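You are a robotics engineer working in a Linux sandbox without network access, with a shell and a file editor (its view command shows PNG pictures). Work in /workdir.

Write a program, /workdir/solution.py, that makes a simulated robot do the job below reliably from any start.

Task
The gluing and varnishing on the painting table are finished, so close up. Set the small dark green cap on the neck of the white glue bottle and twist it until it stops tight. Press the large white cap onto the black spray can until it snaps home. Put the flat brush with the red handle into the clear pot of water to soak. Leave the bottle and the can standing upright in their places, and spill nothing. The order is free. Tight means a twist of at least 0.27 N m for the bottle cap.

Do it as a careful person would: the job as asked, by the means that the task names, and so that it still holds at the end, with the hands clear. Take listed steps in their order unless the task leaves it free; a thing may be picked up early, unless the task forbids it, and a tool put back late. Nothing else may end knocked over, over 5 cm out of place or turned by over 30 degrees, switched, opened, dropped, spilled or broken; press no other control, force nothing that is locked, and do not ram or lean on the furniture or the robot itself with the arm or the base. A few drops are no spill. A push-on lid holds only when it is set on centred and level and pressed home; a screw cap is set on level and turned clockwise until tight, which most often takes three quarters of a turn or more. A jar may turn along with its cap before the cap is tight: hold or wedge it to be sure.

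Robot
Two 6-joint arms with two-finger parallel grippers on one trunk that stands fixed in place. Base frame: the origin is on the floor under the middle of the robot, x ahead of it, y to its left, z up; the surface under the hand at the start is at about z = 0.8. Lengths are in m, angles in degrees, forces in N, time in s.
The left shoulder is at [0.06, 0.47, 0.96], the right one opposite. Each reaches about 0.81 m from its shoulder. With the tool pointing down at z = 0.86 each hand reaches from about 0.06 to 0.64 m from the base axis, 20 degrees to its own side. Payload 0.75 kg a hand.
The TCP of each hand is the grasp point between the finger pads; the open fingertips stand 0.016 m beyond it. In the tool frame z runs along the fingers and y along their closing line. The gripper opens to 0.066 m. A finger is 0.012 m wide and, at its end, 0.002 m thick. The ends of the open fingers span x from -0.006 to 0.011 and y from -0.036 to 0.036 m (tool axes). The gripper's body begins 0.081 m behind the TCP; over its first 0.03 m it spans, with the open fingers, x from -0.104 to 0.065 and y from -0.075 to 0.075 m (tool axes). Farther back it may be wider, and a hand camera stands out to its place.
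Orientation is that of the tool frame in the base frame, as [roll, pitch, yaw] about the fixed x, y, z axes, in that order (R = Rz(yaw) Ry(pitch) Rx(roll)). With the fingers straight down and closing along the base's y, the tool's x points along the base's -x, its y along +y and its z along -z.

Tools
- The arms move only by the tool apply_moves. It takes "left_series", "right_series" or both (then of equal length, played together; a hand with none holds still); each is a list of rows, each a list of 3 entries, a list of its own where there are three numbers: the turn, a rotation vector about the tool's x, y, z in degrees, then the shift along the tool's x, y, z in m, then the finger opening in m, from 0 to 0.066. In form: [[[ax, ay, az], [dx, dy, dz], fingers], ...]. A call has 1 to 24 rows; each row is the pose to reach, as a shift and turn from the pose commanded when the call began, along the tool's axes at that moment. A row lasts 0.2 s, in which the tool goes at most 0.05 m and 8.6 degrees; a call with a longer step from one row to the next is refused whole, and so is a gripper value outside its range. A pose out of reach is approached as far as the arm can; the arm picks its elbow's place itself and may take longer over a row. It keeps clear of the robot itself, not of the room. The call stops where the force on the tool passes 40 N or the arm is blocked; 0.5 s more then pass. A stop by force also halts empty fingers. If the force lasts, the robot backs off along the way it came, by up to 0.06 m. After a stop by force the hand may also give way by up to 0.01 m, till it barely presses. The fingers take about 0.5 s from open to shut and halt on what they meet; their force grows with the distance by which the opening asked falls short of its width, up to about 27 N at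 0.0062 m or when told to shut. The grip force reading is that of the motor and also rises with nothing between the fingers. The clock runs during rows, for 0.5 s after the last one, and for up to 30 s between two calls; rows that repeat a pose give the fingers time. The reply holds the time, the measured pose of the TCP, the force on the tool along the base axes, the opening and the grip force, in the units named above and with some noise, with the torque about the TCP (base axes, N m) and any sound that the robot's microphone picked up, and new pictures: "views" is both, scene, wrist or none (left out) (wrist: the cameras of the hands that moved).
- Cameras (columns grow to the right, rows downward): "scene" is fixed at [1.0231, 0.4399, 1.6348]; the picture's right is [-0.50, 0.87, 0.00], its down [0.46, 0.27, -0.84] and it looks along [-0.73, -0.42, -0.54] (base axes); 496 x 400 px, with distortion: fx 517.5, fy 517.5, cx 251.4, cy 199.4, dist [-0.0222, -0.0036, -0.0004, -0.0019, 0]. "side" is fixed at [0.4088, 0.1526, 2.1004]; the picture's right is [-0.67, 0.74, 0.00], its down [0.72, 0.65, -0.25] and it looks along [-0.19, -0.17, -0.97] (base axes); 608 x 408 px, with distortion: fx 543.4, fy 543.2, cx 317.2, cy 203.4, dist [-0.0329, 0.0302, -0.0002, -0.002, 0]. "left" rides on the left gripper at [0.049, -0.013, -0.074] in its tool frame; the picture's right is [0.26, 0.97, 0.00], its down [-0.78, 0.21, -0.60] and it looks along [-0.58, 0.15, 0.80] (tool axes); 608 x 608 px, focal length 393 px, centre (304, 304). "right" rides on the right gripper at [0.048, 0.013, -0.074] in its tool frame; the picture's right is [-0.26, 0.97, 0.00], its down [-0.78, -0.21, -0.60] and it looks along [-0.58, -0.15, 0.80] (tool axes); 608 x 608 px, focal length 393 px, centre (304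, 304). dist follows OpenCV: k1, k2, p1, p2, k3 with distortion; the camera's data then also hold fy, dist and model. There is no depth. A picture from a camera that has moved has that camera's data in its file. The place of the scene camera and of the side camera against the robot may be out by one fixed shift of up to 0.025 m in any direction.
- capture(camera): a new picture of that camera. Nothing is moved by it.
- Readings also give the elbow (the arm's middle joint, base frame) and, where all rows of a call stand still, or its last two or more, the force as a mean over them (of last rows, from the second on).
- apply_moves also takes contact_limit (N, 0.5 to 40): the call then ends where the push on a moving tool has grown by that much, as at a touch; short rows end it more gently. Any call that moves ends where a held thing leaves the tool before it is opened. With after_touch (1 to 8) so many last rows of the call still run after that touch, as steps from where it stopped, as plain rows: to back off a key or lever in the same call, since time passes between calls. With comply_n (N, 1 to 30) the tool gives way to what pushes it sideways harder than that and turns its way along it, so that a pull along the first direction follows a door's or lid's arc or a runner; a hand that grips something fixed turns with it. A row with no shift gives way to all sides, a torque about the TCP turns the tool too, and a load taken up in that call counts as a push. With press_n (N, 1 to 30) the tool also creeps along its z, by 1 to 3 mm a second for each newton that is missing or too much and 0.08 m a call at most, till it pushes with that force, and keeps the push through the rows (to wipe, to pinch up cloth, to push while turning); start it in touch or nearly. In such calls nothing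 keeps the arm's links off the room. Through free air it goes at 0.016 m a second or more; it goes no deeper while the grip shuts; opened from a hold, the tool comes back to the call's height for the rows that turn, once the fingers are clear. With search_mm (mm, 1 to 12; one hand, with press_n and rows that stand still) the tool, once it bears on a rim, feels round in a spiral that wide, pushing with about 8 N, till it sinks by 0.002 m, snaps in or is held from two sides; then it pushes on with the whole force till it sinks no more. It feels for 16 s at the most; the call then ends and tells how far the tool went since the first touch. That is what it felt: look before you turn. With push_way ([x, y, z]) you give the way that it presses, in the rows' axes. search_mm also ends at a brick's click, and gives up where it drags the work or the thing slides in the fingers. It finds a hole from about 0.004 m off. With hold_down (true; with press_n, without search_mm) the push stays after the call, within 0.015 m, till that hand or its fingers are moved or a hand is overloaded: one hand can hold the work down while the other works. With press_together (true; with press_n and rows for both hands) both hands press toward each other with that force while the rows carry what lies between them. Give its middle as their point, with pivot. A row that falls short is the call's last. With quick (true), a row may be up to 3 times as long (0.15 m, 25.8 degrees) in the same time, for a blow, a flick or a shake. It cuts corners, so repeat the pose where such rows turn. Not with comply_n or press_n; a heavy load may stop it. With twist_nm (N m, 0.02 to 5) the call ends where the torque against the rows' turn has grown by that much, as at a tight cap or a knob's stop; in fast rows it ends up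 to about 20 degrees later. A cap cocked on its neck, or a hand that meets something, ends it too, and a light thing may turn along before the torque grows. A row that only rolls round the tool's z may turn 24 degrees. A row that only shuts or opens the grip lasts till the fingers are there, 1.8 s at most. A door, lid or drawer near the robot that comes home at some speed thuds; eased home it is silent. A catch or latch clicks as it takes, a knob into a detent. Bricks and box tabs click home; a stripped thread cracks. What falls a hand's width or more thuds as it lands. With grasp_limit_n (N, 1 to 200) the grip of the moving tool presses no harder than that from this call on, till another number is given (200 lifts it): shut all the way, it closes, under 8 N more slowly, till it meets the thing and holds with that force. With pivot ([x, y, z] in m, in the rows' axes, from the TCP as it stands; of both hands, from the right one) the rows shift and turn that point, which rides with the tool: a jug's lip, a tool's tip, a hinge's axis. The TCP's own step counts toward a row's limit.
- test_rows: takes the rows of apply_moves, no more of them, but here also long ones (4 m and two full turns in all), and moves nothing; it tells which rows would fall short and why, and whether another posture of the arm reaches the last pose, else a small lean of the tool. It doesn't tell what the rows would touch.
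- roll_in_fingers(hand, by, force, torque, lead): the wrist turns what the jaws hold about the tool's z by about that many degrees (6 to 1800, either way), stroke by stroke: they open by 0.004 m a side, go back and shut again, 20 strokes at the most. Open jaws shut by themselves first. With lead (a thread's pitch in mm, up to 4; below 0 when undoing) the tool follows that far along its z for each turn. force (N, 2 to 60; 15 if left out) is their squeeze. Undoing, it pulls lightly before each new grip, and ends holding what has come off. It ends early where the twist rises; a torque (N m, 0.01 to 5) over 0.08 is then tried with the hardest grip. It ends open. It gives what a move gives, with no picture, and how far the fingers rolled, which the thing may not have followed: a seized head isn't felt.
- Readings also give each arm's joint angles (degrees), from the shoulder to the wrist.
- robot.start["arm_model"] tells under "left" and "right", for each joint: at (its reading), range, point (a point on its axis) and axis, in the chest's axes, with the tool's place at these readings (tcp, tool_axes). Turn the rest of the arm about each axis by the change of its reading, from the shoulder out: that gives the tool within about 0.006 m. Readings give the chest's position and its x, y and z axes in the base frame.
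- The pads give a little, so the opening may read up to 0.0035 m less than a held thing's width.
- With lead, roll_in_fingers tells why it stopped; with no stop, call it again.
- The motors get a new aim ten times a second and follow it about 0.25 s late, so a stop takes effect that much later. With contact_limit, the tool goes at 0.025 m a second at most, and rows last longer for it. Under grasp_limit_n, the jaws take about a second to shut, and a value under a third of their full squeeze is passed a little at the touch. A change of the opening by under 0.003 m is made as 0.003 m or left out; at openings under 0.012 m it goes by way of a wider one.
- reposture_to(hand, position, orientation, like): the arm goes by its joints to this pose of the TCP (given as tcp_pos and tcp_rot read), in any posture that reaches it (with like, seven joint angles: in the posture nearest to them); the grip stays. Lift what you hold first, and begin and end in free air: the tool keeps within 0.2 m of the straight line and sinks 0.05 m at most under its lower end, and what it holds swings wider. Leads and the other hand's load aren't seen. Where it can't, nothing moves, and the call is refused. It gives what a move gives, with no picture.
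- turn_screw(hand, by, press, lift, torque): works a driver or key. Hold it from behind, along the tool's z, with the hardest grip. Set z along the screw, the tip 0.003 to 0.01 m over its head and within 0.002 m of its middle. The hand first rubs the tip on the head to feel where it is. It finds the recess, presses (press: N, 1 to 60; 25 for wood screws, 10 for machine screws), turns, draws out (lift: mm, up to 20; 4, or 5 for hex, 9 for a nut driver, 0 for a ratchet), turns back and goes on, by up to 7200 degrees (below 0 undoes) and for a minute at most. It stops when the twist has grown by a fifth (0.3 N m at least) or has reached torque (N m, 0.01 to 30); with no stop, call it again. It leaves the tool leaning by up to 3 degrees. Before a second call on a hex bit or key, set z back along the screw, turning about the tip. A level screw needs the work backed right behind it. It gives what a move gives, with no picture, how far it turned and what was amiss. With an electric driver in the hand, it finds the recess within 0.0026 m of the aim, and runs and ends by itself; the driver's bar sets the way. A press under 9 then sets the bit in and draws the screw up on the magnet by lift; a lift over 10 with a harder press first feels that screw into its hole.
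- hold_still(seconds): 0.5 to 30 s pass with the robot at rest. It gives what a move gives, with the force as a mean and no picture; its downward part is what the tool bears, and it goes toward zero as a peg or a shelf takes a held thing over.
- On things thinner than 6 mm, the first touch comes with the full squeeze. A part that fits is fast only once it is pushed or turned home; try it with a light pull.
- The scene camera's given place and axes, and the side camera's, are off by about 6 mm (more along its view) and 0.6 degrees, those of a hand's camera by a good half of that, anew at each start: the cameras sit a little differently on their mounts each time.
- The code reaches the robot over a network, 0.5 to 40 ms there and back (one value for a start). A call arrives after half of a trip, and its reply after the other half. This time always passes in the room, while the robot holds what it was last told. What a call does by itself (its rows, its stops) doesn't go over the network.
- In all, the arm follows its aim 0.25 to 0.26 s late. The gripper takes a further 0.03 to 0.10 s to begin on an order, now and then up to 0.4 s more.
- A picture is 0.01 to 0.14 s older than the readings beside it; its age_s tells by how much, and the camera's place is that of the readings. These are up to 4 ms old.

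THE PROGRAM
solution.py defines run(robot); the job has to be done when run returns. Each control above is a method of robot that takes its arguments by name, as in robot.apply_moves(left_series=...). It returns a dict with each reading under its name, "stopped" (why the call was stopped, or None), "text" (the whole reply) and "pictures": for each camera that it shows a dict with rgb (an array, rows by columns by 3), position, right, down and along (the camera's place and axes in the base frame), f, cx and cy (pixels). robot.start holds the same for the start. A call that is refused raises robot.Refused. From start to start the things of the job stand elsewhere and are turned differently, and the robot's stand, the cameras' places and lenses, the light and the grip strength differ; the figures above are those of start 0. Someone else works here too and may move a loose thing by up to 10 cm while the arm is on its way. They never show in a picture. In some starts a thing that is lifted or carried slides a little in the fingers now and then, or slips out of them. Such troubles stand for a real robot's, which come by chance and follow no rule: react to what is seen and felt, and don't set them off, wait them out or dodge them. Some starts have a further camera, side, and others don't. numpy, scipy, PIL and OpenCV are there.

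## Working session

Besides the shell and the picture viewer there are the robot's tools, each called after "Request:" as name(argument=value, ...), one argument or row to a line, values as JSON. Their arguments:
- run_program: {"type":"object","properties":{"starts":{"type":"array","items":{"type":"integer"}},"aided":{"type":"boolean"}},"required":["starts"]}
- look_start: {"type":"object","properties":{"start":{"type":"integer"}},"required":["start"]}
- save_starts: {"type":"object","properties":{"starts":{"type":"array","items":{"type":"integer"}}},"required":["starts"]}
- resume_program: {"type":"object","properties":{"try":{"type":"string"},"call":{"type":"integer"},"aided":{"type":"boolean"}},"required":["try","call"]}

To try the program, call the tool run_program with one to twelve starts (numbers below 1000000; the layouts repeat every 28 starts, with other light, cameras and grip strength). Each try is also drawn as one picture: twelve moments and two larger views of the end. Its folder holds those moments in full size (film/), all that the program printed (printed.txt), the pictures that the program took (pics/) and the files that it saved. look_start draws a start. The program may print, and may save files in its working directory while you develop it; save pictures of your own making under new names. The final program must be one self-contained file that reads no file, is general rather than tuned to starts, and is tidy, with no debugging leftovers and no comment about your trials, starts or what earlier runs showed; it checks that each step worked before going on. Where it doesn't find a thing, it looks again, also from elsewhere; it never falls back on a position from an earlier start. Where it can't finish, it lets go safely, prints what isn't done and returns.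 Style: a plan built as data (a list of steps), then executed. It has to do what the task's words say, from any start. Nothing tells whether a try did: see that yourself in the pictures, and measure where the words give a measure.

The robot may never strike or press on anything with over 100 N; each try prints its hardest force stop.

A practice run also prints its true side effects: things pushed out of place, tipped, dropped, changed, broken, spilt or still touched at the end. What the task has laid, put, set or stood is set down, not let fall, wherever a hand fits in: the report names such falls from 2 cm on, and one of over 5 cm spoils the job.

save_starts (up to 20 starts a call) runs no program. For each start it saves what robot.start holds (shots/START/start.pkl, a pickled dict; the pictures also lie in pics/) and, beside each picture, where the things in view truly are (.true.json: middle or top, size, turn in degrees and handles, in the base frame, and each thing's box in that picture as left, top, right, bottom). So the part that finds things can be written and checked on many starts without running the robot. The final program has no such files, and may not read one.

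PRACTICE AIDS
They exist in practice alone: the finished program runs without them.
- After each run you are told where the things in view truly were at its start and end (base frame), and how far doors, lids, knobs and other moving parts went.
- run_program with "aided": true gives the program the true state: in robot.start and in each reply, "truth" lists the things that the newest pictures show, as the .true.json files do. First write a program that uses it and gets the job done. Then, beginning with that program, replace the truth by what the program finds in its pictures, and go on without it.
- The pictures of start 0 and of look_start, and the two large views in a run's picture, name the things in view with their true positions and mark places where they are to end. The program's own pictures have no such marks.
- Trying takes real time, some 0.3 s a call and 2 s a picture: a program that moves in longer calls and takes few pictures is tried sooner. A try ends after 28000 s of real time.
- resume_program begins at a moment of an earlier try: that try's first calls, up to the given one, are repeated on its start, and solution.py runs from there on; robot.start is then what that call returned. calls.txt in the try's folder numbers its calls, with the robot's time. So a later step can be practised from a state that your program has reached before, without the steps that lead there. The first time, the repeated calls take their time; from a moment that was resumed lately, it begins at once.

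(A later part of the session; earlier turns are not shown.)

```bash
cd /workdir/dev; wc -l src/*; cat src/1_geometry.py src/2_arm.py
```

```text
  124 src/1_geometry.py
  374 src/2_arm.py
  132 src/3_vision.py
   87 src/4_calibration.py
  178 src/5_things.py
  309 src/6_scene.py
  322 src/7_job.py
   54 src/8_plan.py
 1580 total
"""Close up the painting table: cap the spray can and the glue bottle, and put the brush to soak.

The hand cameras survey the table, which also calibrates both arms. Each thing is then found by
fitting its outline to the pictures, and looked at again from close by before it is touched.
Lengths are in metres, angles in degrees, forces in newtons.
"""
from contextlib import suppress
from copy import copy
from dataclasses import dataclass, replace
from itertools import combinations, cycle, product

import cv2
import numpy as np
from scipy.spatial import cKDTree
from scipy.spatial.transform import Rotation

TABLE = 0.8
UP = np.array([0.0, 0.0, 1.0])


class Trouble(Exception):
    """A step did not work."""


# ---------------------------------------------------------------- geometry

def unit(v):
    return v / np.maximum(np.linalg.norm(v, axis=-1, keepdims=True), 1e-12)


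def turn(axis, degrees):
    """Rotation matrices about the x, y or z axis."""
    angle = np.radians(degrees)
    k = 'xyz'.index(axis)
    i, j = (k + 1) % 3, (k + 2) % 3
    R = np.zeros(np.shape(angle) + (3, 3))
    R[..., k, k] = 1
    R[..., i, i] = R[..., j, j] = np.cos(angle)
    R[..., j, i], R[..., i, j] = np.sin(angle), -np.sin(angle)
    return R


def from_rotvec(v):
    return Rotation.from_rotvec(v, degrees=True).as_matrix()


def to_rotvec(R):
    return Rotation.from_matrix(R).as_rotvec(degrees=True)


def swing(a, b):
    """The least rotation that takes direction a to direction b."""
    return Rotation.align_vectors([b], [a])[0].as_matrix()


def angle_between(a, b):
    return np.degrees(np.arccos(np.clip(unit(a) @ unit(b), -1, 1)))


def bearing(v):
    return np.degrees(np.arctan2(v[1], v[0]))


def pointing(heading, tilt=0.0, roll=0.0):
    """Tool axes: fingers down, leant by tilt toward heading, then rolled about themselves."""
    return turn('z', heading) @ turn('y', 180 - tilt) @ turn('z', roll)


class Pose:
    """A place p with axes R; both may have a leading batch axis."""

    def __init__(self, p=(0, 0, 0), R=np.eye(3)):
        self.p, self.R = np.array(p, float), np.array(R, float)

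    @property
    def axis(self):
        return self.R[..., 2]

    def __call__(self, points):
        """Take an array of points from this frame into its parent."""
        return np.asarray(points) @ self.R.swapaxes(-1, -2) + self.p[..., None, :]

    def __matmul__(self, other):
        return Pose(self.p + self.R @ other.p, self.R @ other.R)

    def inverse(self):
        return Pose(-self.R.T @ self.p, self.R.T)

    def shifted(self, shift):
        return Pose(self.p + shift, self.R)

    def nudged(self, six):
        """Shift and turn along the pose's own axes."""
        return self @ Pose(six[:3], from_rotvec(six[3:]))

    def offset_to(self, other):
        """The shift and turn, along the pose's own axes, that lead to another pose."""
        step = self.inverse() @ other
        return np.r_[step.p, to_rotvec(step.R)]


def jacobian(function, x, step=1e-3):
    value = function(x)
    return value, np.stack([(function(x + d) - value) / step for d in np.eye(len(x)) * step], -1)


def robust_step(x, residual, slope, scale, noise):
    """One Gauss-Newton step that ignores residuals far over scale; x has a unit normal prior."""
    weight = 1 / (1 + (residual / scale) ** 2) ** 2 / noise ** 2
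    normal = slope.T @ (slope * weight[:, None]) + np.eye(len(x))
    return x - np.linalg.solve(normal, slope.T @ (weight * residual) + x)


def block(near, far, spacing=0.009):
    """Points on a solid between two rectangles, each given as (x0, x1, y0, y1, z)."""
    near, far = np.array(near), np.array(far)
    span = np.maximum(near[[1, 3]] - near[[0, 2]], far[[1, 3]] - far[[0, 2]])
    counts = np.ceil(np.abs(np.r_[span, far[4] - near[4]]) / spacing).astype(int) + 1
    grid = np.stack(np.meshgrid(*[np.linspace(0, 1, n) for n in counts]), -1).reshape(-1, 3)
    u, v, w = grid[((grid == 0) | (grid == 1)).any(1)].T
    x0, x1, y0, y1, z = (near + w[:, None] * (far - near)).T
    return np.c_[x0 + u * (x1 - x0), y0 + v * (y1 - y0), z]


# ---------------------------------------------------------------- the arms

UPPER_ARM, ELBOW_OFFSET, FOREARM, HAND_LENGTH = 0.3, 0.06, 0.3, 0.1997
LINK_RADIUS = 0.035
JOINT_LOW = np.array([-170, -98, 8, -165, -98, -165])
JOINT_HIGH = np.array([170, 65, 172, 165, 120, 165])
FRICTION_BAND = np.array([0.04, 0.85, 0.2, 0.08, 0.2, 0.06])  # how far a joint trails its command
WRIST_TO_TOOL = turn('y', 90)
STRAIGHT_WRIST = 12  # within this bend of the wrist, rows cannot steer the arm
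FULLY_OPEN = 0.066
PLATFORM_EDGE, PLATFORM_TOP = 0.195, 0.825
LEAST_ROOM, AMPLE_ROOM, SAFE_ROOM = 0.007, 0.025, 0.05

# The hand in its tool frame: finger rail, motor, the two cameras and the wrist.
HAND_BODY = np.vstack([block((*face, z0), (*face, z1), 0.012) for face, z0, z1 in [
    ((-0.017, 0.021, -0.076, 0.076), -0.097, -0.073),
    ((-0.040, 0.018, -0.020, 0.020), -0.135, -0.097),
    ((-0.115, -0.060, -0.023, 0.023), -0.140, -0.095),
    ((0.042, 0.063, -0.027, 0.027), -0.093, -0.070),
    ((-0.022, 0.022, -0.022, 0.022), -0.200, -0.135)]])
# One finger, with its pad in the plane y = 0.
FINGER_BASE = (-0.021, 0.021, 0.0, 0.032)
FINGER = np.vstack([block((*FINGER_BASE, -0.05), (-0.003, 0.007, 0.0, 0.002, 0.016)),
                    block((*FINGER_BASE, -0.073), (*FINGER_BASE, -0.05), 0.012)])
FINGER_OUTLINE = np.array([[13.7, 15.45, -15.2], [7.4, 2.1, 16.0], [7.4, 0.07, 16.0],
                           [-2.3, -0.04, 15.85], [-17.15, 4.05, -25.2]]) / 1000
PAD_MIDDLE, PAD_END, PAD_TIP = np.array([[0.0025, 0.0, z] for z in (0.0, 0.009, 0.0115)])


def both_fingers(points, opening):
    """Points of one finger, placed on both sides of the jaws."""
    one = points + [0, opening / 2, 0]
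    return [one, one * [1, -1, 1]]


class Arm:
    """One arm. Its joint angles q are the true ones: the readings plus the calibrated offsets."""

    def __init__(self, robot, name):
        self.robot, self.name = robot, name
        self.side = 1 if name == 'left' else -1
        self.shoulder = np.array([0.06, 0.47 * self.side, 0.96])
        self.offsets = np.zeros(6)
        self.opening = FULLY_OPEN
        self.report = ''
        self.held = self.hold = None  # the thing in the jaws and its pose in the tool frame
        self.read(robot.start)
        self.command = self.reading
        self.slack = np.zeros(6)  # where each command stands within its joint's friction band
        self.camera_as_read = self.frames(self.reading)[0].inverse() @ camera_pose(
            robot.start['pictures'][name])
        self.camera = self.camera_as_read

    # Kinematics

    def frames(self, q):
        """The tool's pose, the elbow and the wrist centre at these joint angles."""
        q = np.moveaxis(np.asarray(q, float), -1, 0)
        waist = turn('z', -self.side * q[0])
        elbow = self.shoulder + waist @ turn('y', q[1]) @ [ELBOW_OFFSET, 0, UPPER_ARM]
        forearm = waist @ turn('y', q[1] + q[2] - 90)
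        wrist = elbow + FOREARM * forearm[..., 0]
        R = (forearm @ turn('x', -self.side * q[3]) @ turn('y', q[4])
             @ turn('x', -self.side * q[5]) @ WRIST_TO_TOOL)
        return Pose(wrist + HAND_LENGTH * R[..., 2], R), elbow, wrist

    def solve(self, pose, near=None):
        """Joint angles for a pose, with the wrist bent the way that is nearer to near, or None."""
        near = [0, 0, 0, 0, 90, 0] if near is None else near
        x, y, z = pose.p - HAND_LENGTH * pose.axis - self.shoulder
        upper, kink = np.hypot(UPPER_ARM, ELBOW_OFFSET), np.arctan2(ELBOW_OFFSET, UPPER_ARM)
        cosine = (x * x + y * y + z * z - upper ** 2 - FOREARM ** 2) / (2 * upper * FOREARM)
        if abs(cosine) > 0.97:
            return None
        bend = np.arccos(cosine)
        lean = np.arctan2(np.hypot(x, y), z) - np.arctan2(
            FOREARM * np.sin(bend), upper + FOREARM * cosine)
        waist, shoulder, elbow = np.degrees([np.arctan2(y, x), lean - kink, bend + kink])
        M = (turn('z', waist) @ turn('y', shoulder + elbow - 90)).T @ pose.R @ WRIST_TO_TOOL.T
        choices = [np.r_[waist, shoulder, elbow, np.degrees([
            np.arctan2(s * M[1, 0], -s * M[2, 0]), s * np.arccos(np.clip(M[0, 0], -1, 1)),
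            np.arctan2(s * M[0, 1], s * M[0, 2])])] for s in (1, -1)]
        choices = np.array(choices) * [-self.side, 1, 1, -self.side, 1, -self.side]
        q = min(choices, key=lambda q: np.abs(q - near)[3:5].sum())
        return q if np.all(q >= JOINT_LOW) and np.all(q <= JOINT_HIGH) else None

    def sharpen(self, q, pose):
        """Refine coarse joint readings with the finer reading of the tool's pose."""
        weight = np.array([2e4, 2e4, 2e4, 30, 30, 30])
        error, slope = jacobian(lambda a: weight * pose.offset_to(self.frames(a)[0]), q)
        return q - np.linalg.solve(slope.T @ slope + 30 * np.eye(6), slope.T @ error)

    def line(self, start, goal, spacing=0.01):
        """Joint angles along a straight move from posture start to pose goal, or None."""
        origin = self.frames(start)[0]
        six = origin.offset_to(goal)
        count = int(max(np.linalg.norm(six[:3]) / spacing, np.linalg.norm(six[3:]) / 3)) + 1
        path = [start]
        for k in range(1, count + 1):
            q = self.solve(origin.nudged(six * k / count), path[-1])
            if q is None or np.abs(q - path[-1]).max() > 25:
                return None
            path.append(q)

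    def at_ease(self, q):
        """Whether postures keep away from the joints' limits and from a straight wrist or elbow."""
        return bool(np.all((q > JOINT_LOW + [6, 6, 22, 6, 6, 6]) & (q < JOINT_HIGH - 6))
                    and np.all(np.abs(q[..., 4]) > STRAIGHT_WRIST + 3))

    def link_points(self, q):
        """Points along the middle of the upper arm and the forearm."""
        _, elbow, wrist = self.frames(q)
        share = np.linspace(0, 1, 12)[:, None]
        elbow, wrist = elbow[..., None, :], wrist[..., None, :]
        return np.concatenate([elbow + share * (end - elbow) for end in (self.shoulder, wrist)], -2)

    # Readings

    def read(self, reply):
        def get(key):
            return np.array(reply[f'{self.name}_{key}'], float)
        R = Rotation.from_euler('xyz', get('tcp_rot'), degrees=True).as_matrix()
        self.reading = self.sharpen(np.delete(get('joint angles'), 2), Pose(get('tcp_pos'), R))
        self.width = float(get('gripper_width'))
        self.force, self.moment = get('wrist_force'), get('moment')

    @property
    def q(self):
        return self.reading + self.offsets

    @property
    def pose(self):
        return self.frames(self.q)[0]

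    @property
    def load(self):
        """Points of the held thing in the tool frame."""
        return self.hold(self.held.shape.points) if self.held else np.zeros((0, 3))

    def is_empty(self):
        return self.width < 0.005

    # Motion

    def note(self, reply, command=None):
        """Take in the reply to a move, and the joint command that it ended on if that is known."""
        lag = lag_before = self.command - self.reading
        self.read(reply)
        self.report = reply['text']
        if command is not None and not reply['stopped']:
            lag = np.clip(command - self.reading, -3, 3)
        self.command = self.reading + lag
        self.slack = np.clip(self.slack + lag - lag_before, -FRICTION_BAND, FRICTION_BAND)

    def play(self, commands, **options):
        """Send up to 24 joint commands as rows."""
        base = self.frames(self.command)[0]
        steps = [base.offset_to(self.frames(command)[0]) for command in commands]
        rows = [[six[3:].tolist(), six[:3].tolist(), self.opening] for six in steps]
        reply = self.robot.apply_moves(**{f'{self.name}_series': rows}, **options)
        self.note(reply, None if 'press_n' in options else commands[-1])
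        if reply['stopped'] and 'search_mm' not in options:
            raise Trouble(reply['stopped'])

    def reposture(self, q):
        """Go to a posture by the joints."""
        command = self.command + q - self.q
        pose = self.frames(command)[0]
        reply = self.robot.reposture_to(
            hand=self.name, position=pose.p.tolist(), like=np.insert(command, 2, 0).tolist(),
            orientation=Rotation.from_matrix(pose.R).as_euler('xyz', degrees=True).tolist())
        self.note(reply, command)
        if reply['stopped'] or np.abs(self.q - q).max() > 15:
            raise Trouble(f'the {self.name} arm did not get to its new posture')

    def follow(self, path, pace=1.0):
        """Move along a path of postures, easing in and out and leading each joint's friction."""
        path = np.vstack([self.q, path[1:]])
        tool = self.frames(path)[0]
        turned = np.linalg.norm(to_rotvec(tool.R[:-1].swapaxes(1, 2) @ tool.R[1:]), axis=1)
        moved = np.linalg.norm(np.diff(tool.p, axis=0), axis=1)
        swung = np.abs(np.diff(path, axis=0)).max(1)
        rows = np.max([moved / 0.018, turned / 4.2, swung / 5], axis=0) / pace
        rows = np.r_[0, np.cumsum(rows + 1e-9)]
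        phase = np.linspace(0, 1, int(rows[-1]) + 2)
        marks = rows[-1] * (phase - 0.6 * np.sin(2 * np.pi * phase) / (2 * np.pi))
        postures = np.stack([np.interp(marks, rows, joint) for joint in path.T], 1)
        aims, slack = [self.q + self.slack], self.slack
        for previous, q in zip(postures, postures[1:]):
            slack = np.clip(slack + 8 * (q - previous), -FRICTION_BAND, FRICTION_BAND)
            aims.append(q + slack)
        for first in range(0, len(aims) - 1, 24):
            part = np.array(aims[first:first + 25])
            self.play(self.command + part[1:] - part[0])
            if np.linalg.norm(self.frames(part[-1])[0].p - self.pose.p) > 0.03:
                raise Trouble(f'the {self.name} arm fell short')

    def sweep(self, path):
        """Follow a long path, which may lead through postures with a straight wrist."""
        straight = np.abs(path[:, 4]) < STRAIGHT_WRIST
        first = np.r_[straight, True].argmax()
        if first > 1:
            self.follow(path[:first])
        if first < len(path):
            last = first + np.r_[~straight[first:-1], True].argmax()
            self.reposture(path[last])
            if last < len(path) - 1:
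                self.sweep(path[last:])

    def slide(self, goal, pace=1.0):
        """Move straight to a pose."""
        path = self.line(self.q, goal)
        if path is None:
            raise Trouble(f'the {self.name} arm cannot make the move')
        self.follow(path, pace)

    def reach(self, goal, pace=1.0, tolerance=0.002):
        """Move straight to a pose through free air and settle there.

        The big joints stick too much for fine moves, so the wrist takes out the last sideways
        error, with a little roll to and fro that works it loose.
        """
        for attempt in range(3):
            if attempt and np.linalg.norm(goal.p - self.pose.p) < 0.002:
                break
            self.slide(goal, pace)
        for _ in range(4):
            pose, _, wrist = self.frames(self.q)
            if np.linalg.norm(np.cross(goal.p - pose.p, pose.axis)) < tolerance:
                break
            R = swing(pose.axis, unit(goal.p - wrist)) @ pose.R
            q = self.solve(Pose(wrist + HAND_LENGTH * R[:, 2], R), self.q)
            if q is not None:
                self.follow([self.q, q + [0, 0, 0, 0, 0, 3.5], q])

    def jaws(self, opening):
        self.opening = opening
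        self.play([self.command] * 3)

    def clockwise(self, degrees):
        """The change of the joints that turns the tool clockwise about its fingers."""
        return np.array([0, 0, 0, 0, 0, -self.side * degrees])

    def roll(self, degrees):
        for _ in range(2):
            self.play(np.linspace(self.command, self.command + self.clockwise(degrees / 2), 9)[1:])

    def press(self, force, rows=8, change=0.0, **options):
        """Push straight down, while the joints' commands change by so much."""
        commands = np.linspace(self.command, self.command + change, rows + 1)[1:]
        self.play(commands, press_n=force, push_way=(-self.frames(self.command)[0].R[2]).tolist(),
                  **options)

    def press_until(self, done, forces):
        """Push down harder and harder, taking back what the soft joints give way to the side."""
        start = self.pose
        for force in forces:
            q = self.solve(Pose([*start.p[:2], self.pose.p[2]], start.R), self.q)
            self.press(force, change=0.0 if q is None else q - self.q)
            if done():
                return True
        return False

    def lower_to_touch(self):
        """Go down until the hand or its load bears on something."""
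        for _ in range(8):
            height = self.pose.p[2]
            self.press(2, 24)
            if height - self.pose.p[2] < 0.01:
                return


@dataclass
class Move:
    """Poses to pass through, the posture at the first of them, and the room on the way."""
    poses: list
    posture: np.ndarray
    room: float
    score: float = 0.0


class Obstacles:
    """What an arm has to keep clear of: points on things and on the other arm, and the furniture."""

    def __init__(self, arm, clouds, other, opening, load):
        self.arm, self.ends = arm, np.vstack([*both_fingers(FINGER, opening), load])
        other_hand = other.pose(np.vstack([HAND_BODY, *both_fingers(FINGER, other.width)]))
        self.solids = cKDTree(np.vstack([other_hand, *clouds]), balanced_tree=False)
        self.links = cKDTree(other.link_points(other.q))

    def gaps(self, points, radius=0.0):
        """How far balls round these points are from the nearest obstacle, up to the safe margin."""
        solids, links = (tree.query(points, distance_upper_bound=SAFE_ROOM + girth)[0] - girth
                         for tree, girth in ((self.solids, radius), (self.links, radius + LINK_RADIUS)))
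        return np.minimum(solids, links).clip(None, SAFE_ROOM)

    @staticmethod
    def headroom(points):
        """Each point's distance from the table top and from the robot's platform."""
        beyond = np.maximum(points[..., [0, 2]] - [PLATFORM_EDGE, PLATFORM_TOP], 0)
        return np.minimum(points[..., 2] - TABLE, np.linalg.norm(beyond, axis=-1))

    def clearance(self, path, dip=0.0, stride=1):
        """The room that arm, hand and load have at each posture of a path.

        The fingers and the load may come closer to the table by dip.
        """
        tool, links = self.arm.frames(path)[0], self.arm.link_points(path)
        body, ends = tool(HAND_BODY[::stride]), tool(self.ends[::stride])
        return np.min([room.min(1) for room in (
            self.gaps(body), self.gaps(ends), self.gaps(links, LINK_RADIUS), self.headroom(body),
            self.headroom(ends) + dip, self.headroom(links) - LINK_RADIUS)], axis=0)

    def rate(self, poses, near, needed):
        """The straight move through poses, if the arm can make it with the needed room."""
        arm = self.arm
        last = arm.solve(poses[-1], near)
        if last is None or not arm.at_ease(last) or self.clearance([last], 0.03, 5) <= needed:
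            return None
        path = [arm.solve(poses[0], near)]
        for pose in poses[1:]:
            leg = None if path[-1] is None else arm.line(path[-1], pose, 0.025)
            path.extend([None] if leg is None else leg[1:])
        if path[-1] is None or not arm.at_ease(np.array(path)):
            return None
        for stride in (7, 1):
            room = self.clearance(path, 0.03, stride).min()
            if room <= needed:
                return None
        return Move(poses, path[0], room)

    def choose(self, options, near=None, least=LEAST_ROOM):
        """Of (cost, poses) pairs, take a cheap one with ample room."""
        best = None
        for cost, poses in sorted(options, key=lambda option: option[0]):
            needed = max(least, best.score + cost) if best else least
            if needed >= AMPLE_ROOM:
                break
            move = self.rate(poses, near, needed)
            if move:
                best = replace(move, score=min(move.room, AMPLE_ROOM) - cost)
        if best is None:
            raise Trouble(f'the {self.arm.name} hand has no room to work')
        return best

    def route(self, goal):
        """A path of postures from the present one to goal that keeps well clear between its ends."""
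        def raised(q, rise, inward):
            """The posture with the arm lifted at the shoulder and folded a little."""
            return np.clip(q + [0, -rise - inward, inward, 0, rise, 0], JOINT_LOW, JOINT_HIGH)

        ends = np.array([self.arm.q, goal])
        at_ends = self.clearance(ends) - 0.003
        detours = [[]] + [[raised(q, rise, inward) for q in postures]
                          for rise in (8, 16, 28, 40) for inward in (0, 20)
                          for postures in ([ends.mean(0)], ends)]
        for wanted in (0.035, 0.02, 0.01):
            for detour in detours:
                stops = [ends[0], *detour, goal]
                path = np.vstack([np.linspace(a, b, int(np.abs(b - a).max() / 3) + 2)
                                  for a, b in zip(stops, stops[1:])])
                away = np.abs(path[:, None] - ends).max(2)
                needed = np.minimum(wanted, (at_ends + 0.02 * wanted * away).min(1))
                if all(np.all(self.clearance(path[::k], stride=k) >= needed[::k]) for k in (4, 1)):
                    return path
        raise Trouble(f'the {self.arm.name} arm has no clear way')


def camera_pose(picture):
    axes = np.array([picture['right'], picture['down'], picture['along']], float).T
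    return Pose(picture['position'], Rotation.from_matrix(axes).as_matrix())
```

```bash
cd /workdir/dev; cat src/5_things.py src/6_scene.py
```

```text
# ---------------------------------------------------------------- the things

class Round:
    """A round thing about its z axis. Profile and rings are (radius, height) pairs in mm."""

    yaws = [0]

    def __init__(self, profile, rings, clear=False):
        self.profile, self.rings, self.clear = np.array(profile) / 1000, rings, clear
        self.marks = [self.circle(r, z, min(0.003, r / 8)) for r, z in np.array(rings) / 1000]
        self.radius, self.height = self.profile.max(0)
        section = np.vstack([[0, 0], self.profile, [0, self.height]])
        line = polyline(np.insert(section, 1, 0, axis=1), 0.006)[0]
        self.points = np.vstack([self.circle(r, z, 0.006)[0]
                                 for r, z in np.vstack([line[:, ::2], self.profile])])

    @staticmethod
    def circle(radius, height, spacing):
        angle = np.linspace(0, 2 * np.pi, int(2 * np.pi * radius / spacing) + 4, endpoint=False)
        c, s = np.cos(angle), np.sin(angle)
        return np.c_[radius * c, radius * s, height + 0 * c], np.c_[-s, c, 0 * c]

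    def radius_at(self, height):
        return np.interp(height, self.profile[:, 1], self.profile[:, 0], left=0, right=0)

    def with_cap(self, cap, height):
        """This shape under a cap that has its lower edge at a height."""
        def stack(own, added):
            return [(r, z) for r, z in own if z < edge - 1] + [(r, z + edge) for r, z in added]

        edge, waist = 1000 * height, (1000 * self.radius_at(height - 0.002), -0.5)
        return Round(stack(1000 * self.profile, [waist, *1000 * cap.profile]),
                     stack(self.rings, cap.rings))

    def width_at(self, tool):
        """How wide the thing is between the fingers of a tool that is placed in its frame."""
        return 2 * self.radius_at(tool([[0, 0, 0], [0, 0, 0.015]])[:, 2]).max()

    @staticmethod
    def has_colour(views, pose):
        return True

    def outline(self, eye):
        """Points and tangents of the rings and of the silhouette, as far as the eye sees them."""
        parts = list(self.marks)
        wall, way = polyline(np.insert(self.profile, 1, 0, axis=1), 0.003)
        graze = (wall[:, 0] + way[:, 0] / way[:, 2] * (eye[2] - wall[:, 2])) / np.hypot(*eye[:2])
        keep = np.abs(graze) < 0.9
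        for side in (1, -1):
            R = turn('z', bearing(eye) + side * np.degrees(np.arccos(graze[keep])))
            parts.append([np.einsum('nij,nj->ni', R, v[keep]) for v in (wall, way)])
        points, tangents = (np.vstack(v) for v in zip(*parts))
        if self.clear:
            return points, tangents
        sight = points[:, None] + unit(eye - points)[:, None] * np.geomspace(0.002, 0.2, 20)[:, None]
        hidden = np.hypot(sight[..., 0], sight[..., 1]) < self.radius_at(sight[..., 2]) - 0.0004
        return points[~hidden.any(1)], tangents[~hidden.any(1)]


class Brush:
    """The flat brush: x runs from the handle's end to the bristles, and it lies on z = 0."""

    yaws = range(0, 360, 4)
    clear, height = False, 0.01
    SIDE = np.array([(-97, 1), (-90, 4), (-80, 6.3), (-65, 8), (-50, 8.3), (-35, 7.3), (-20, 5.3),
                     (-12, 5.2), (0, 7), (10, 10.3), (18, 12), (28, 12.3), (95, 12.5)]) / 1000
    INLAY = np.array([(-66.5, 0), (-64, 2.8), (-56, 4.3), (-38, 4.3), (-29, 2.8), (-26, 0)]) / 1000
    FERRULE = np.array([[(x, -11), (x, 11)] for x in (28.5, 59.5)]) / 1000
    RED = np.array([(x, 0, 8) for x in (-20, -10, 0, 10, 20)]) / 1000
    TIP = np.array([0.096, 0, 0.005])

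    def __init__(self):
        def mark(chains, height):
            lines = [polyline(np.insert(chain, 2, height, axis=1), 0.003) for chain in chains]
            return [np.vstack(parts) for parts in zip(*lines)]
        self.marks = [mark([self.SIDE, self.SIDE * [1, -1]], 0.005),
                      mark([self.INLAY, self.INLAY * [1, -1], *self.FERRULE], 0.009)]
        self.points = np.vstack([self.marks[0][0][::2] + [0, 0, z] for z in (-0.004, 0.004)])

    def width_at(self, tool):
        return 2 * np.interp(tool([PAD_TIP])[0, 0], *self.SIDE.T)

    def has_colour(self, views, pose):
        """Whether the handle shows red in the views."""
        colours = np.vstack([view.look_up(view.image * view.free[..., None], view.project(self.RED, pose))
                             for view in views])
        red, green, blue = colours[colours.any(1)].T
        return np.sum((red > 1.6 * green) & (red > 1.6 * blue)) > 0.3 * len(red)

    def outline(self, eye):
        return [np.vstack(parts) for parts in zip(*self.marks)]


SHAPES = {
    'bottle': Round([(27, 0), (27.2, 95), (12, 138), (12, 157)],
                    [(27, 0), (27.4, 77.6), (27.4, 87.6), (10.7, 157)]),
    'bottle cap': Round([(15, 0), (15, 17), (13.8, 18)], [(15, 0), (13.8, 18)]),
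    'can': Round([(32.5, 0), (32.5, 188), (29, 190), (20, 205), (13.4, 209), (13.4, 213), (6.5, 214),
                  (5.9, 228.8)], [(32, 0), (32.5, 188.2), (13.4, 213), (5.9, 228.8)]),
    'can cap': Round([(33, 0), (31.9, 51.5), (30.5, 54)], [(33.1, 0), (31.4, 52.9)]),
    'pot': Round([(46.5, 0), (46.5, 97), (43, 106), (42.5, 119)],
                 [(46, 0), (46.2, 40), (42.5, 119)], clear=True),
    'brush': Brush(),
}


# ---------------------------------------------------------------- finding the things

SCATTER = np.random.default_rng(0).normal(0, 1.5, (2500, 6))  # in standard deviations
CELL = 0.002
GRID = np.stack(np.meshgrid(np.arange(0.15, 0.68, CELL), np.arange(-0.52, 0.52, CELL)), -1)


def shared_edges(views, height):
    """The edge directions, as doubled angles, that the views agree on in a level plane."""
    total, count = 0, 0.5
    for view in views:
        pixels = view.project(np.insert(GRID, 2, TABLE + height, axis=2)).astype(np.float32)
        seen = cv2.erode(view.look_up(view.free, pixels), np.ones((3, 3)))
        total = total + seen * edge_directions(cv2.remap(view.image, pixels, None, cv2.INTER_LINEAR), 10)
        count = count + seen
    return np.complex64(total / count)


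def table_edge(views):
    """The x at which the bright table top begins."""
    strip = np.insert(GRID[np.abs(GRID[:, 0, 1]) < 0.3, :100], 2, TABLE, axis=2)
    shades = []
    for view in views:
        pixels = view.project(strip)
        seen = view.look_up(view.free, pixels)
        shades.append(np.where(seen, view.look_up(view.image[..., 0], pixels), np.nan))
    profile = np.nanpercentile(shades, 35, axis=(0, 1))
    rise = profile[4:] - profile[:-4]
    return strip[0, np.nonzero(rise > 0.6 * np.nanmax(rise))[0][-1] + 1, 0]


def candidates(shape, views, count=6):
    """The likeliest poses for a shape that stands on the table."""
    fields = [shared_edges(views, points[0, 2]) for points, _ in shape.marks]
    scores = np.zeros((len(shape.yaws), *GRID.shape[:2]), np.float32)
    half = int(np.abs(shape.points[:, :2]).max() / CELL) + 2
    for score, yaw in zip(scores, shape.yaws):
        for field, mark in zip(fields, shape.marks):
            points, tangents = (v @ turn('z', yaw).T for v in mark)
            template = np.zeros((2 * half + 1, 2 * half + 1), np.complex64)
            column, row = np.rint(points[:, :2] / CELL).astype(int).T + half
            np.add.at(template, (row, column), -(tangents @ [1, 1j, 0]) ** 2)
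            for part in (np.real, np.imag):
                score += cv2.filter2D(part(field), -1, part(template), borderType=cv2.BORDER_CONSTANT)
    best = scores.max(0)
    rows, columns = np.nonzero(best == cv2.dilate(best, np.ones((7, 7))))
    order = np.argsort(-best[rows, columns])[:count]
    return [Pose([*GRID[r, c], TABLE], turn('z', shape.yaws[scores[:, r, c].argmax()]))
            for r, c in zip(rows[order], columns[order])]


def fit_shape(shape, frame, spread, views, offset=Pose(), start=np.zeros(6)):
    """Fit a shape that lies at an offset from a frame, which may be off by spread in its own axes."""
    return fit_outline(shape.outline, lambda x: frame.nudged(x * spread) @ offset, start, views,
                       (16, 10, 6, 4, 3, 2))


def track(shape, frame, spread, view, offset=Pose()):
    """Fit a shape to one view, starting from the likeliest of many poses round the expected one."""
    points, tangents = (v[::2] for v in shape.outline(((frame @ offset).inverse() @ view.pose).p))
    scattered = Pose(SCATTER[:, :3] * spread[:3], from_rotvec(SCATTER[:, 3:] * spread[3:]))
    pixels, ahead = (view.project(scattered(offset(v)), frame) for v in (points, points + 1e-4 * tangents))
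    normals = unit(ahead - pixels) @ [1j, 1]
    scores = (view.look_up(view.grain(), pixels) * normals ** 2).real.mean(1)
    starts = [np.zeros(6), *SCATTER[np.argsort(-scores)[:5]]]
    return best_fit(fit_shape(shape, frame, spread, [view], offset, start) for start in starts)


def best_fit(fits):
    return max(fits, key=lambda fit: fit[1], default=(None, 0.0))


# ---------------------------------------------------------------- the scene

SURVEY = np.array([[72, 14, 50, -26, 114, -10], [52, -8, 90, -30, 102, -42],
                   [60, -28, 104, -28, 95, -62], [2, -30, 100, 25, 98, -85],
                   [10, 13, 58, 31, 108, -125], [28, 15, 55, 31, 112, 100],
                   [30, -20, 92, 0, 106, 45]], float)
PARKED = SURVEY[-1]
OTHER_ANGLES = np.array([[0, 0, 0, 0, 0, 0], [7, 0, 0, 0, -10, 25], [-7, 0, 0, 0, -10, -25]])
WORK_AREA = block((0.25, 0.55, -0.3, 0.3, 0), (0.25, 0.55, -0.3, 0.3, 0), 0.02)
GLIMPSED, SEEN, SURELY_SEEN = 0.3, 0.42, 0.55  # shares of an outline that have to lie on edges
SMALL_OPENING = 0.048  # for the bottle's neck, its cap and the brush
VANTAGE_SHIFTS = np.array([(x, y, z) for x in np.linspace(-0.15, 0.15, 13)
                           for y in np.linspace(-0.15, 0.15, 13) for z in (0.03, 0.06, 0.1, 0.14)])
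VANTAGE_TURNS = [(yaw, pitch) for yaw in (0, 45, -45, 90, -90) for pitch in (0, 25, -25, 50, -50)]
SLIP = np.array([0.005, 0.001, 0.005, 1, 5, 1])  # how a thing may have shifted and turned in the jaws


def has_moved(before, after, tolerance=0.008):
    step = before.offset_to(after)
    return np.linalg.norm(step[:3] * [1, 1, 0.5]) > tolerance or np.linalg.norm(step[3:]) > 5


class Thing:
    def __init__(self, name):
        self.name, self.shape = name, SHAPES[name]
        self.pose = None  # while it is held: where it is to be set down
        self.home = None  # where it was before the robot moved it
        self.on_table = True

    @property
    def spread(self):
        """How far it may be from where it was last seen."""
        return np.array([0.006, 0.006, 0.0015, 0, 0, 4 * (len(self.shape.yaws) > 1)])


class Scene:
    """Where the things and the arms are, and how to look for them and get to them."""

    def __init__(self, robot):
        self.robot = robot
        self.arms = self.left, self.right = Arm(robot, 'left'), Arm(robot, 'right')
        self.things = {name: Thing(name) for name in SHAPES}
        self.table_edge = None
        self.angles = cycle(OTHER_ANGLES)

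    def bearer(self, thing):
        return next((arm for arm in self.arms if arm.held is thing), None)

    def pose_of(self, thing):
        arm = self.bearer(thing)
        return arm.pose @ arm.hold if arm else thing.pose

    def cloud(self, thing):
        pose = self.pose_of(thing)
        return pose(thing.shape.points) if pose else WORK_AREA + UP * (TABLE + thing.shape.height)

    def others(self, *things):
        return [other for other in self.things.values() if other not in things]

    def partner(self, arm):
        return self.left if arm is self.right else self.right

    def nearest_arm(self, point):
        return min(self.arms, key=lambda arm: np.linalg.norm(point - arm.shoulder))

    def obstacles(self, arm, *spared, opening=None):
        """What is in an arm's way. The spared things do not count, be they held or not."""
        clouds = [self.cloud(thing) for thing in self.others(arm.held, *spared)]
        load = arm.load[:0] if arm.held in spared else arm.load
        return Obstacles(arm, clouds, self.partner(arm), opening or arm.width, load)

    def travel(self, arm, posture):
        arm.sweep(self.obstacles(arm).route(posture))

    def park(self, *arms):
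        for arm in arms or self.arms:
            if np.abs(arm.q - PARKED).max() > 10:
                self.travel(arm, PARKED)

    # Looking

    def snap(self, arm):
        view = View(arm, self.robot.capture(camera=arm.name)['pictures'][arm.name])
        view.cover_fingers()
        return view

    def unhidden(self, view, thing):
        """A copy of the view without what stands between the camera and a thing."""
        def distance(other):
            return np.linalg.norm((self.pose_of(other).p - view.pose.p)[:2])

        view, partner = copy(view), self.partner(view.arm)
        view.free = view.free.copy()
        for other in self.others(thing):
            pose = self.pose_of(other)
            if pose and not other.shape.clear and (other is view.arm.held or (
                    thing.pose and other.shape.height > 0.1 and distance(other) < distance(thing))):
                view.cover(other.shape.points, pose)
        if partner.opening == 0:
            for finger in both_fingers(FINGER, partner.width):
                view.cover(finger, partner.pose)
        return view

    def locate(self, thing, views):
        """Find a thing anywhere on the table; tell whether it was seen."""
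        views = [self.unhidden(view, thing) for view in views]
        guesses = [guess for guess in candidates(thing.shape, views)
                   if guess.p[0] > self.table_edge and thing.shape.has_colour(views, guess)]
        for poses, needed in (([thing.pose] * bool(thing.pose), SURELY_SEEN),
                              (guesses, SEEN), ([thing.pose] * bool(thing.pose), GLIMPSED)):
            pose, support = best_fit(fit_shape(thing.shape, pose, thing.spread, views) for pose in poses)
            if support >= needed:
                thing.pose = pose
                return True
        return False

    def spot(self, thing, view):
        """Look for a thing close to its place; tell whether it was seen."""
        pose, support = track(thing.shape, thing.pose, thing.spread, self.unhidden(view, thing))
        if support < (SURELY_SEEN if has_moved(thing.pose, pose) else SEEN):
            return False
        thing.pose = pose
        return True

    def confirm(self, arm, thing):
        """Make sure that a thing is still close to its place; tell how far it has shifted."""
        before = thing.pose
        if not self.spot(thing, self.snap(arm)):
            raise Trouble(f'the {thing.name} is not where it should be')
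        return np.linalg.norm((thing.pose.p - before.p)[:2])

    def presence(self, thing, view, shape):
        """How well a view bears out that a thing of this shape stands in the thing's place."""
        pose, support = track(shape, thing.pose, thing.spread / 3, self.unhidden(view, thing))
        return 0.0 if has_moved(thing.pose, pose) else support

    def look_around(self):
        """Views of the table from both hands, at new angles each time."""
        views, angles = [], next(self.angles)
        for arm in self.arms:
            self.park(self.partner(arm))
            for posture in SURVEY + angles:
                self.travel(arm, posture)
                views.append(self.snap(arm))
        self.park()
        return views

    def locate_all(self, views):
        """Bring the places of all things on the table up to date; return those that were seen."""
        return [thing for thing in self.others(self.left.held, self.right.held)
                if thing.on_table and self.locate(thing, views)]

    def survey(self):
        """Look at the table from all sides, calibrate the arms and find the things."""
        views = [View(arm, self.robot.start['pictures'][arm.name]) for arm in self.arms]
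        views += self.look_around()
        for arm in self.arms:
            calibrate_camera(arm, [view for view in views if view.arm is arm])
        for view in views:
            view.cover_fingers()
        calibrate_joints(self.arms, views)
        self.table_edge = table_edge(views)
        self.locate_all(views)

    def search(self, things):
        """Look all over the table once more for these things."""
        seen = self.locate_all(self.look_around())
        missing = [thing.name for thing in things if thing.on_table and thing not in seen]
        if missing:
            raise Trouble('did not find the ' + ' and the '.join(missing))

    def vantage(self, arm, thing, move):
        """A posture close to a move's start from which the hand's camera sees the top of a thing."""
        mask = View(arm, self.robot.start['pictures'][arm.name])
        mask.cover_fingers(arm.width)
        mask.cover(arm.load, mask.tool)
        goal = move.poses[0]
        top = thing.pose(np.vstack([points[::3] for points, _ in thing.shape.marks
                                    if points[0, 2] > thing.shape.height - 0.045]))
        options = []
        for yaw, pitch in VANTAGE_TURNS:
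            R = turn('z', yaw) @ goal.R @ turn('y', pitch)
            pixels = mask.project((top - goal.p - VANTAGE_SHIFTS[:, None]) @ R, mask.tool)
            shares = mask.look_up(mask.free, pixels).mean(1)
            costs = (0.15 * (1 - shares) + 0.2 * np.linalg.norm(VANTAGE_SHIFTS, axis=1)
                     + 2e-4 * abs(yaw) + 5e-4 * abs(pitch))
            options += [(cost, [Pose(goal.p + shift, R), goal])
                        for cost, shift in zip(costs[shares > 0.5], VANTAGE_SHIFTS[shares > 0.5])]
        return self.obstacles(arm).choose(options, move.posture).posture

    def approach(self, arm, thing, plan):
        """Go close to a thing and make sure of its place.

        plan() gives the move to be made there. Its poses are returned in the thing's frame: those
        of the tool or, if the hand holds something, those of its load.
        """
        searches = 0
        for _ in range(5):
            move, before, hold = plan(), thing.pose, arm.hold if arm.held else Pose()
            self.travel(arm, self.vantage(arm, thing, move))
            view = self.snap(arm)
            slid = arm.held and self.check_hold(arm, view)
            if not self.spot(thing, view):
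                searches += 1
                if searches > 1 or self.partner(arm).opening == 0:
                    break
                self.search([thing])
            elif not slid and not has_moved(before, thing.pose):
                return [before.inverse() @ pose @ hold for pose in move.poses]
        raise Trouble(f'could not make sure where the {thing.name} is')

    # Handling

    def close_on(self, arm, thing, plan, opening):
        """Close the jaws on a thing. plan() gives the poses that lead up to the grasp."""
        if arm.opening != opening:
            arm.jaws(opening)
        *lead, short, grasp = self.approach(arm, thing, plan)
        width = thing.shape.width_at(grasp)
        for pose in (*lead, short):
            arm.reach(thing.pose @ pose, 0.5)
        self.confirm(arm, thing)
        arm.reach(thing.pose @ short, 0.3, 0.0007)
        for _ in range(4):
            arm.reach(thing.pose @ grasp, 0.25)
            if opening - width > 0.005 or self.confirm(arm, thing) < 0.002:
                break
        arm.jaws(0.0)
        if not -0.008 < arm.width - width < 0.005:
            raise Trouble(f'the jaws missed the {thing.name}')

    def pick_up(self, arm, thing, plan, opening, height=0.025):
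        self.close_on(arm, thing, plan, opening)
        arm.held, arm.hold = thing, arm.pose.inverse() @ thing.pose
        arm.reach(arm.pose.shifted(height * UP), 0.4)
        self.check_hold(arm, self.snap(arm))

    def check_hold(self, arm, view):
        """See how the held thing sits in the jaws now; tell whether it has slid."""
        for spread in (SLIP, SLIP * [2.5, 1, 2.5, 1, 2.5, 1]):
            pose, support = track(arm.held.shape, view.tool, spread, view, arm.hold)
            if support > SURELY_SEEN:
                break
        if support < SEEN or arm.is_empty():
            raise Trouble(f'the {arm.held.name} does not sit properly in the jaws')
        before, arm.hold = arm.hold, view.tool.inverse() @ pose
        return has_moved(before, arm.hold, 0.004)

    def deliver(self, arm, thing, plan):
        """Take the held thing to another one, by way of the two poses that plan() gives."""
        for _ in range(3):
            above, goal = self.approach(arm, thing, plan)
            arm.reach(thing.pose @ above @ arm.hold.inverse(), 0.6)
            view = self.snap(arm)
            if self.check_hold(arm, view):
                continue
            in_sight = self.unhidden(view, thing).trace(thing.shape.outline, thing.pose)[0]
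            if len(in_sight) < 100 or self.presence(thing, view, thing.shape) > GLIMPSED:
                return arm.reach(thing.pose @ goal @ arm.hold.inverse(), 0.3, 0.0007)
        raise Trouble(f'could not line the {arm.held.name} up with the {thing.name}')

    def set_down(self, arm):
        """Lower the held thing to its place on the table and let go of it."""
        thing, place = arm.held, arm.held.pose
        with suppress(Trouble):
            self.check_hold(arm, self.snap(arm))
        arm.reach(place.shifted(0.003 * UP) @ arm.hold.inverse(), 0.4)
        arm.slide(arm.pose.shifted(-0.005 * UP), 0.15)
        self.let_go(arm)
        thing.pose = place

    def let_go(self, arm, distance=0.04):
        """Open the jaws and draw the fingers back."""
        if arm.held:
            arm.held.pose = arm.pose @ arm.hold
        arm.held = None
        arm.jaws(SMALL_OPENING if arm.width < 0.035 else FULLY_OPEN)
        for way in (-arm.pose.axis, unit(UP - arm.pose.axis), unit(arm.shoulder - arm.pose.p) + UP):
            path = arm.line(arm.q, arm.pose.shifted(distance * way))
            if path is not None:
                arm.follow(path, 0.4)
                return

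    def put_back(self, arm):
        """Take the held thing out of where it is and set it down where it came from."""
        goal = arm.held.pose @ arm.hold.inverse()
        if np.linalg.norm((goal.p - arm.pose.p)[:2]) > 0.02:
            while self.obstacles(arm).clearance([arm.q], 0.03) < 0.015 and arm.pose.p[2] < TABLE + 0.32:
                arm.reach(arm.pose.shifted(0.03 * UP), 0.4)
            move = self.obstacles(arm).choose([(0, [goal.shifted(0.04 * UP), goal])], least=0)
            self.travel(arm, move.posture)
        self.set_down(arm)

    def make_safe(self):
        """Empty both hands without dropping anything, and take them out of the way."""
        for arm in sorted(self.arms, key=lambda arm: -arm.pose.p[2]):
            if arm.held and not arm.is_empty():
                with suppress(Trouble):
                    self.put_back(arm)
            if arm.held and not arm.is_empty():
                with suppress(Trouble):
                    arm.lower_to_touch()
            if arm.is_empty():
                arm.held = None
            if arm.opening == 0 or self.obstacles(arm).clearance([arm.q]) < 0.015:
                self.let_go(arm, 0.06)
        self.park()
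```

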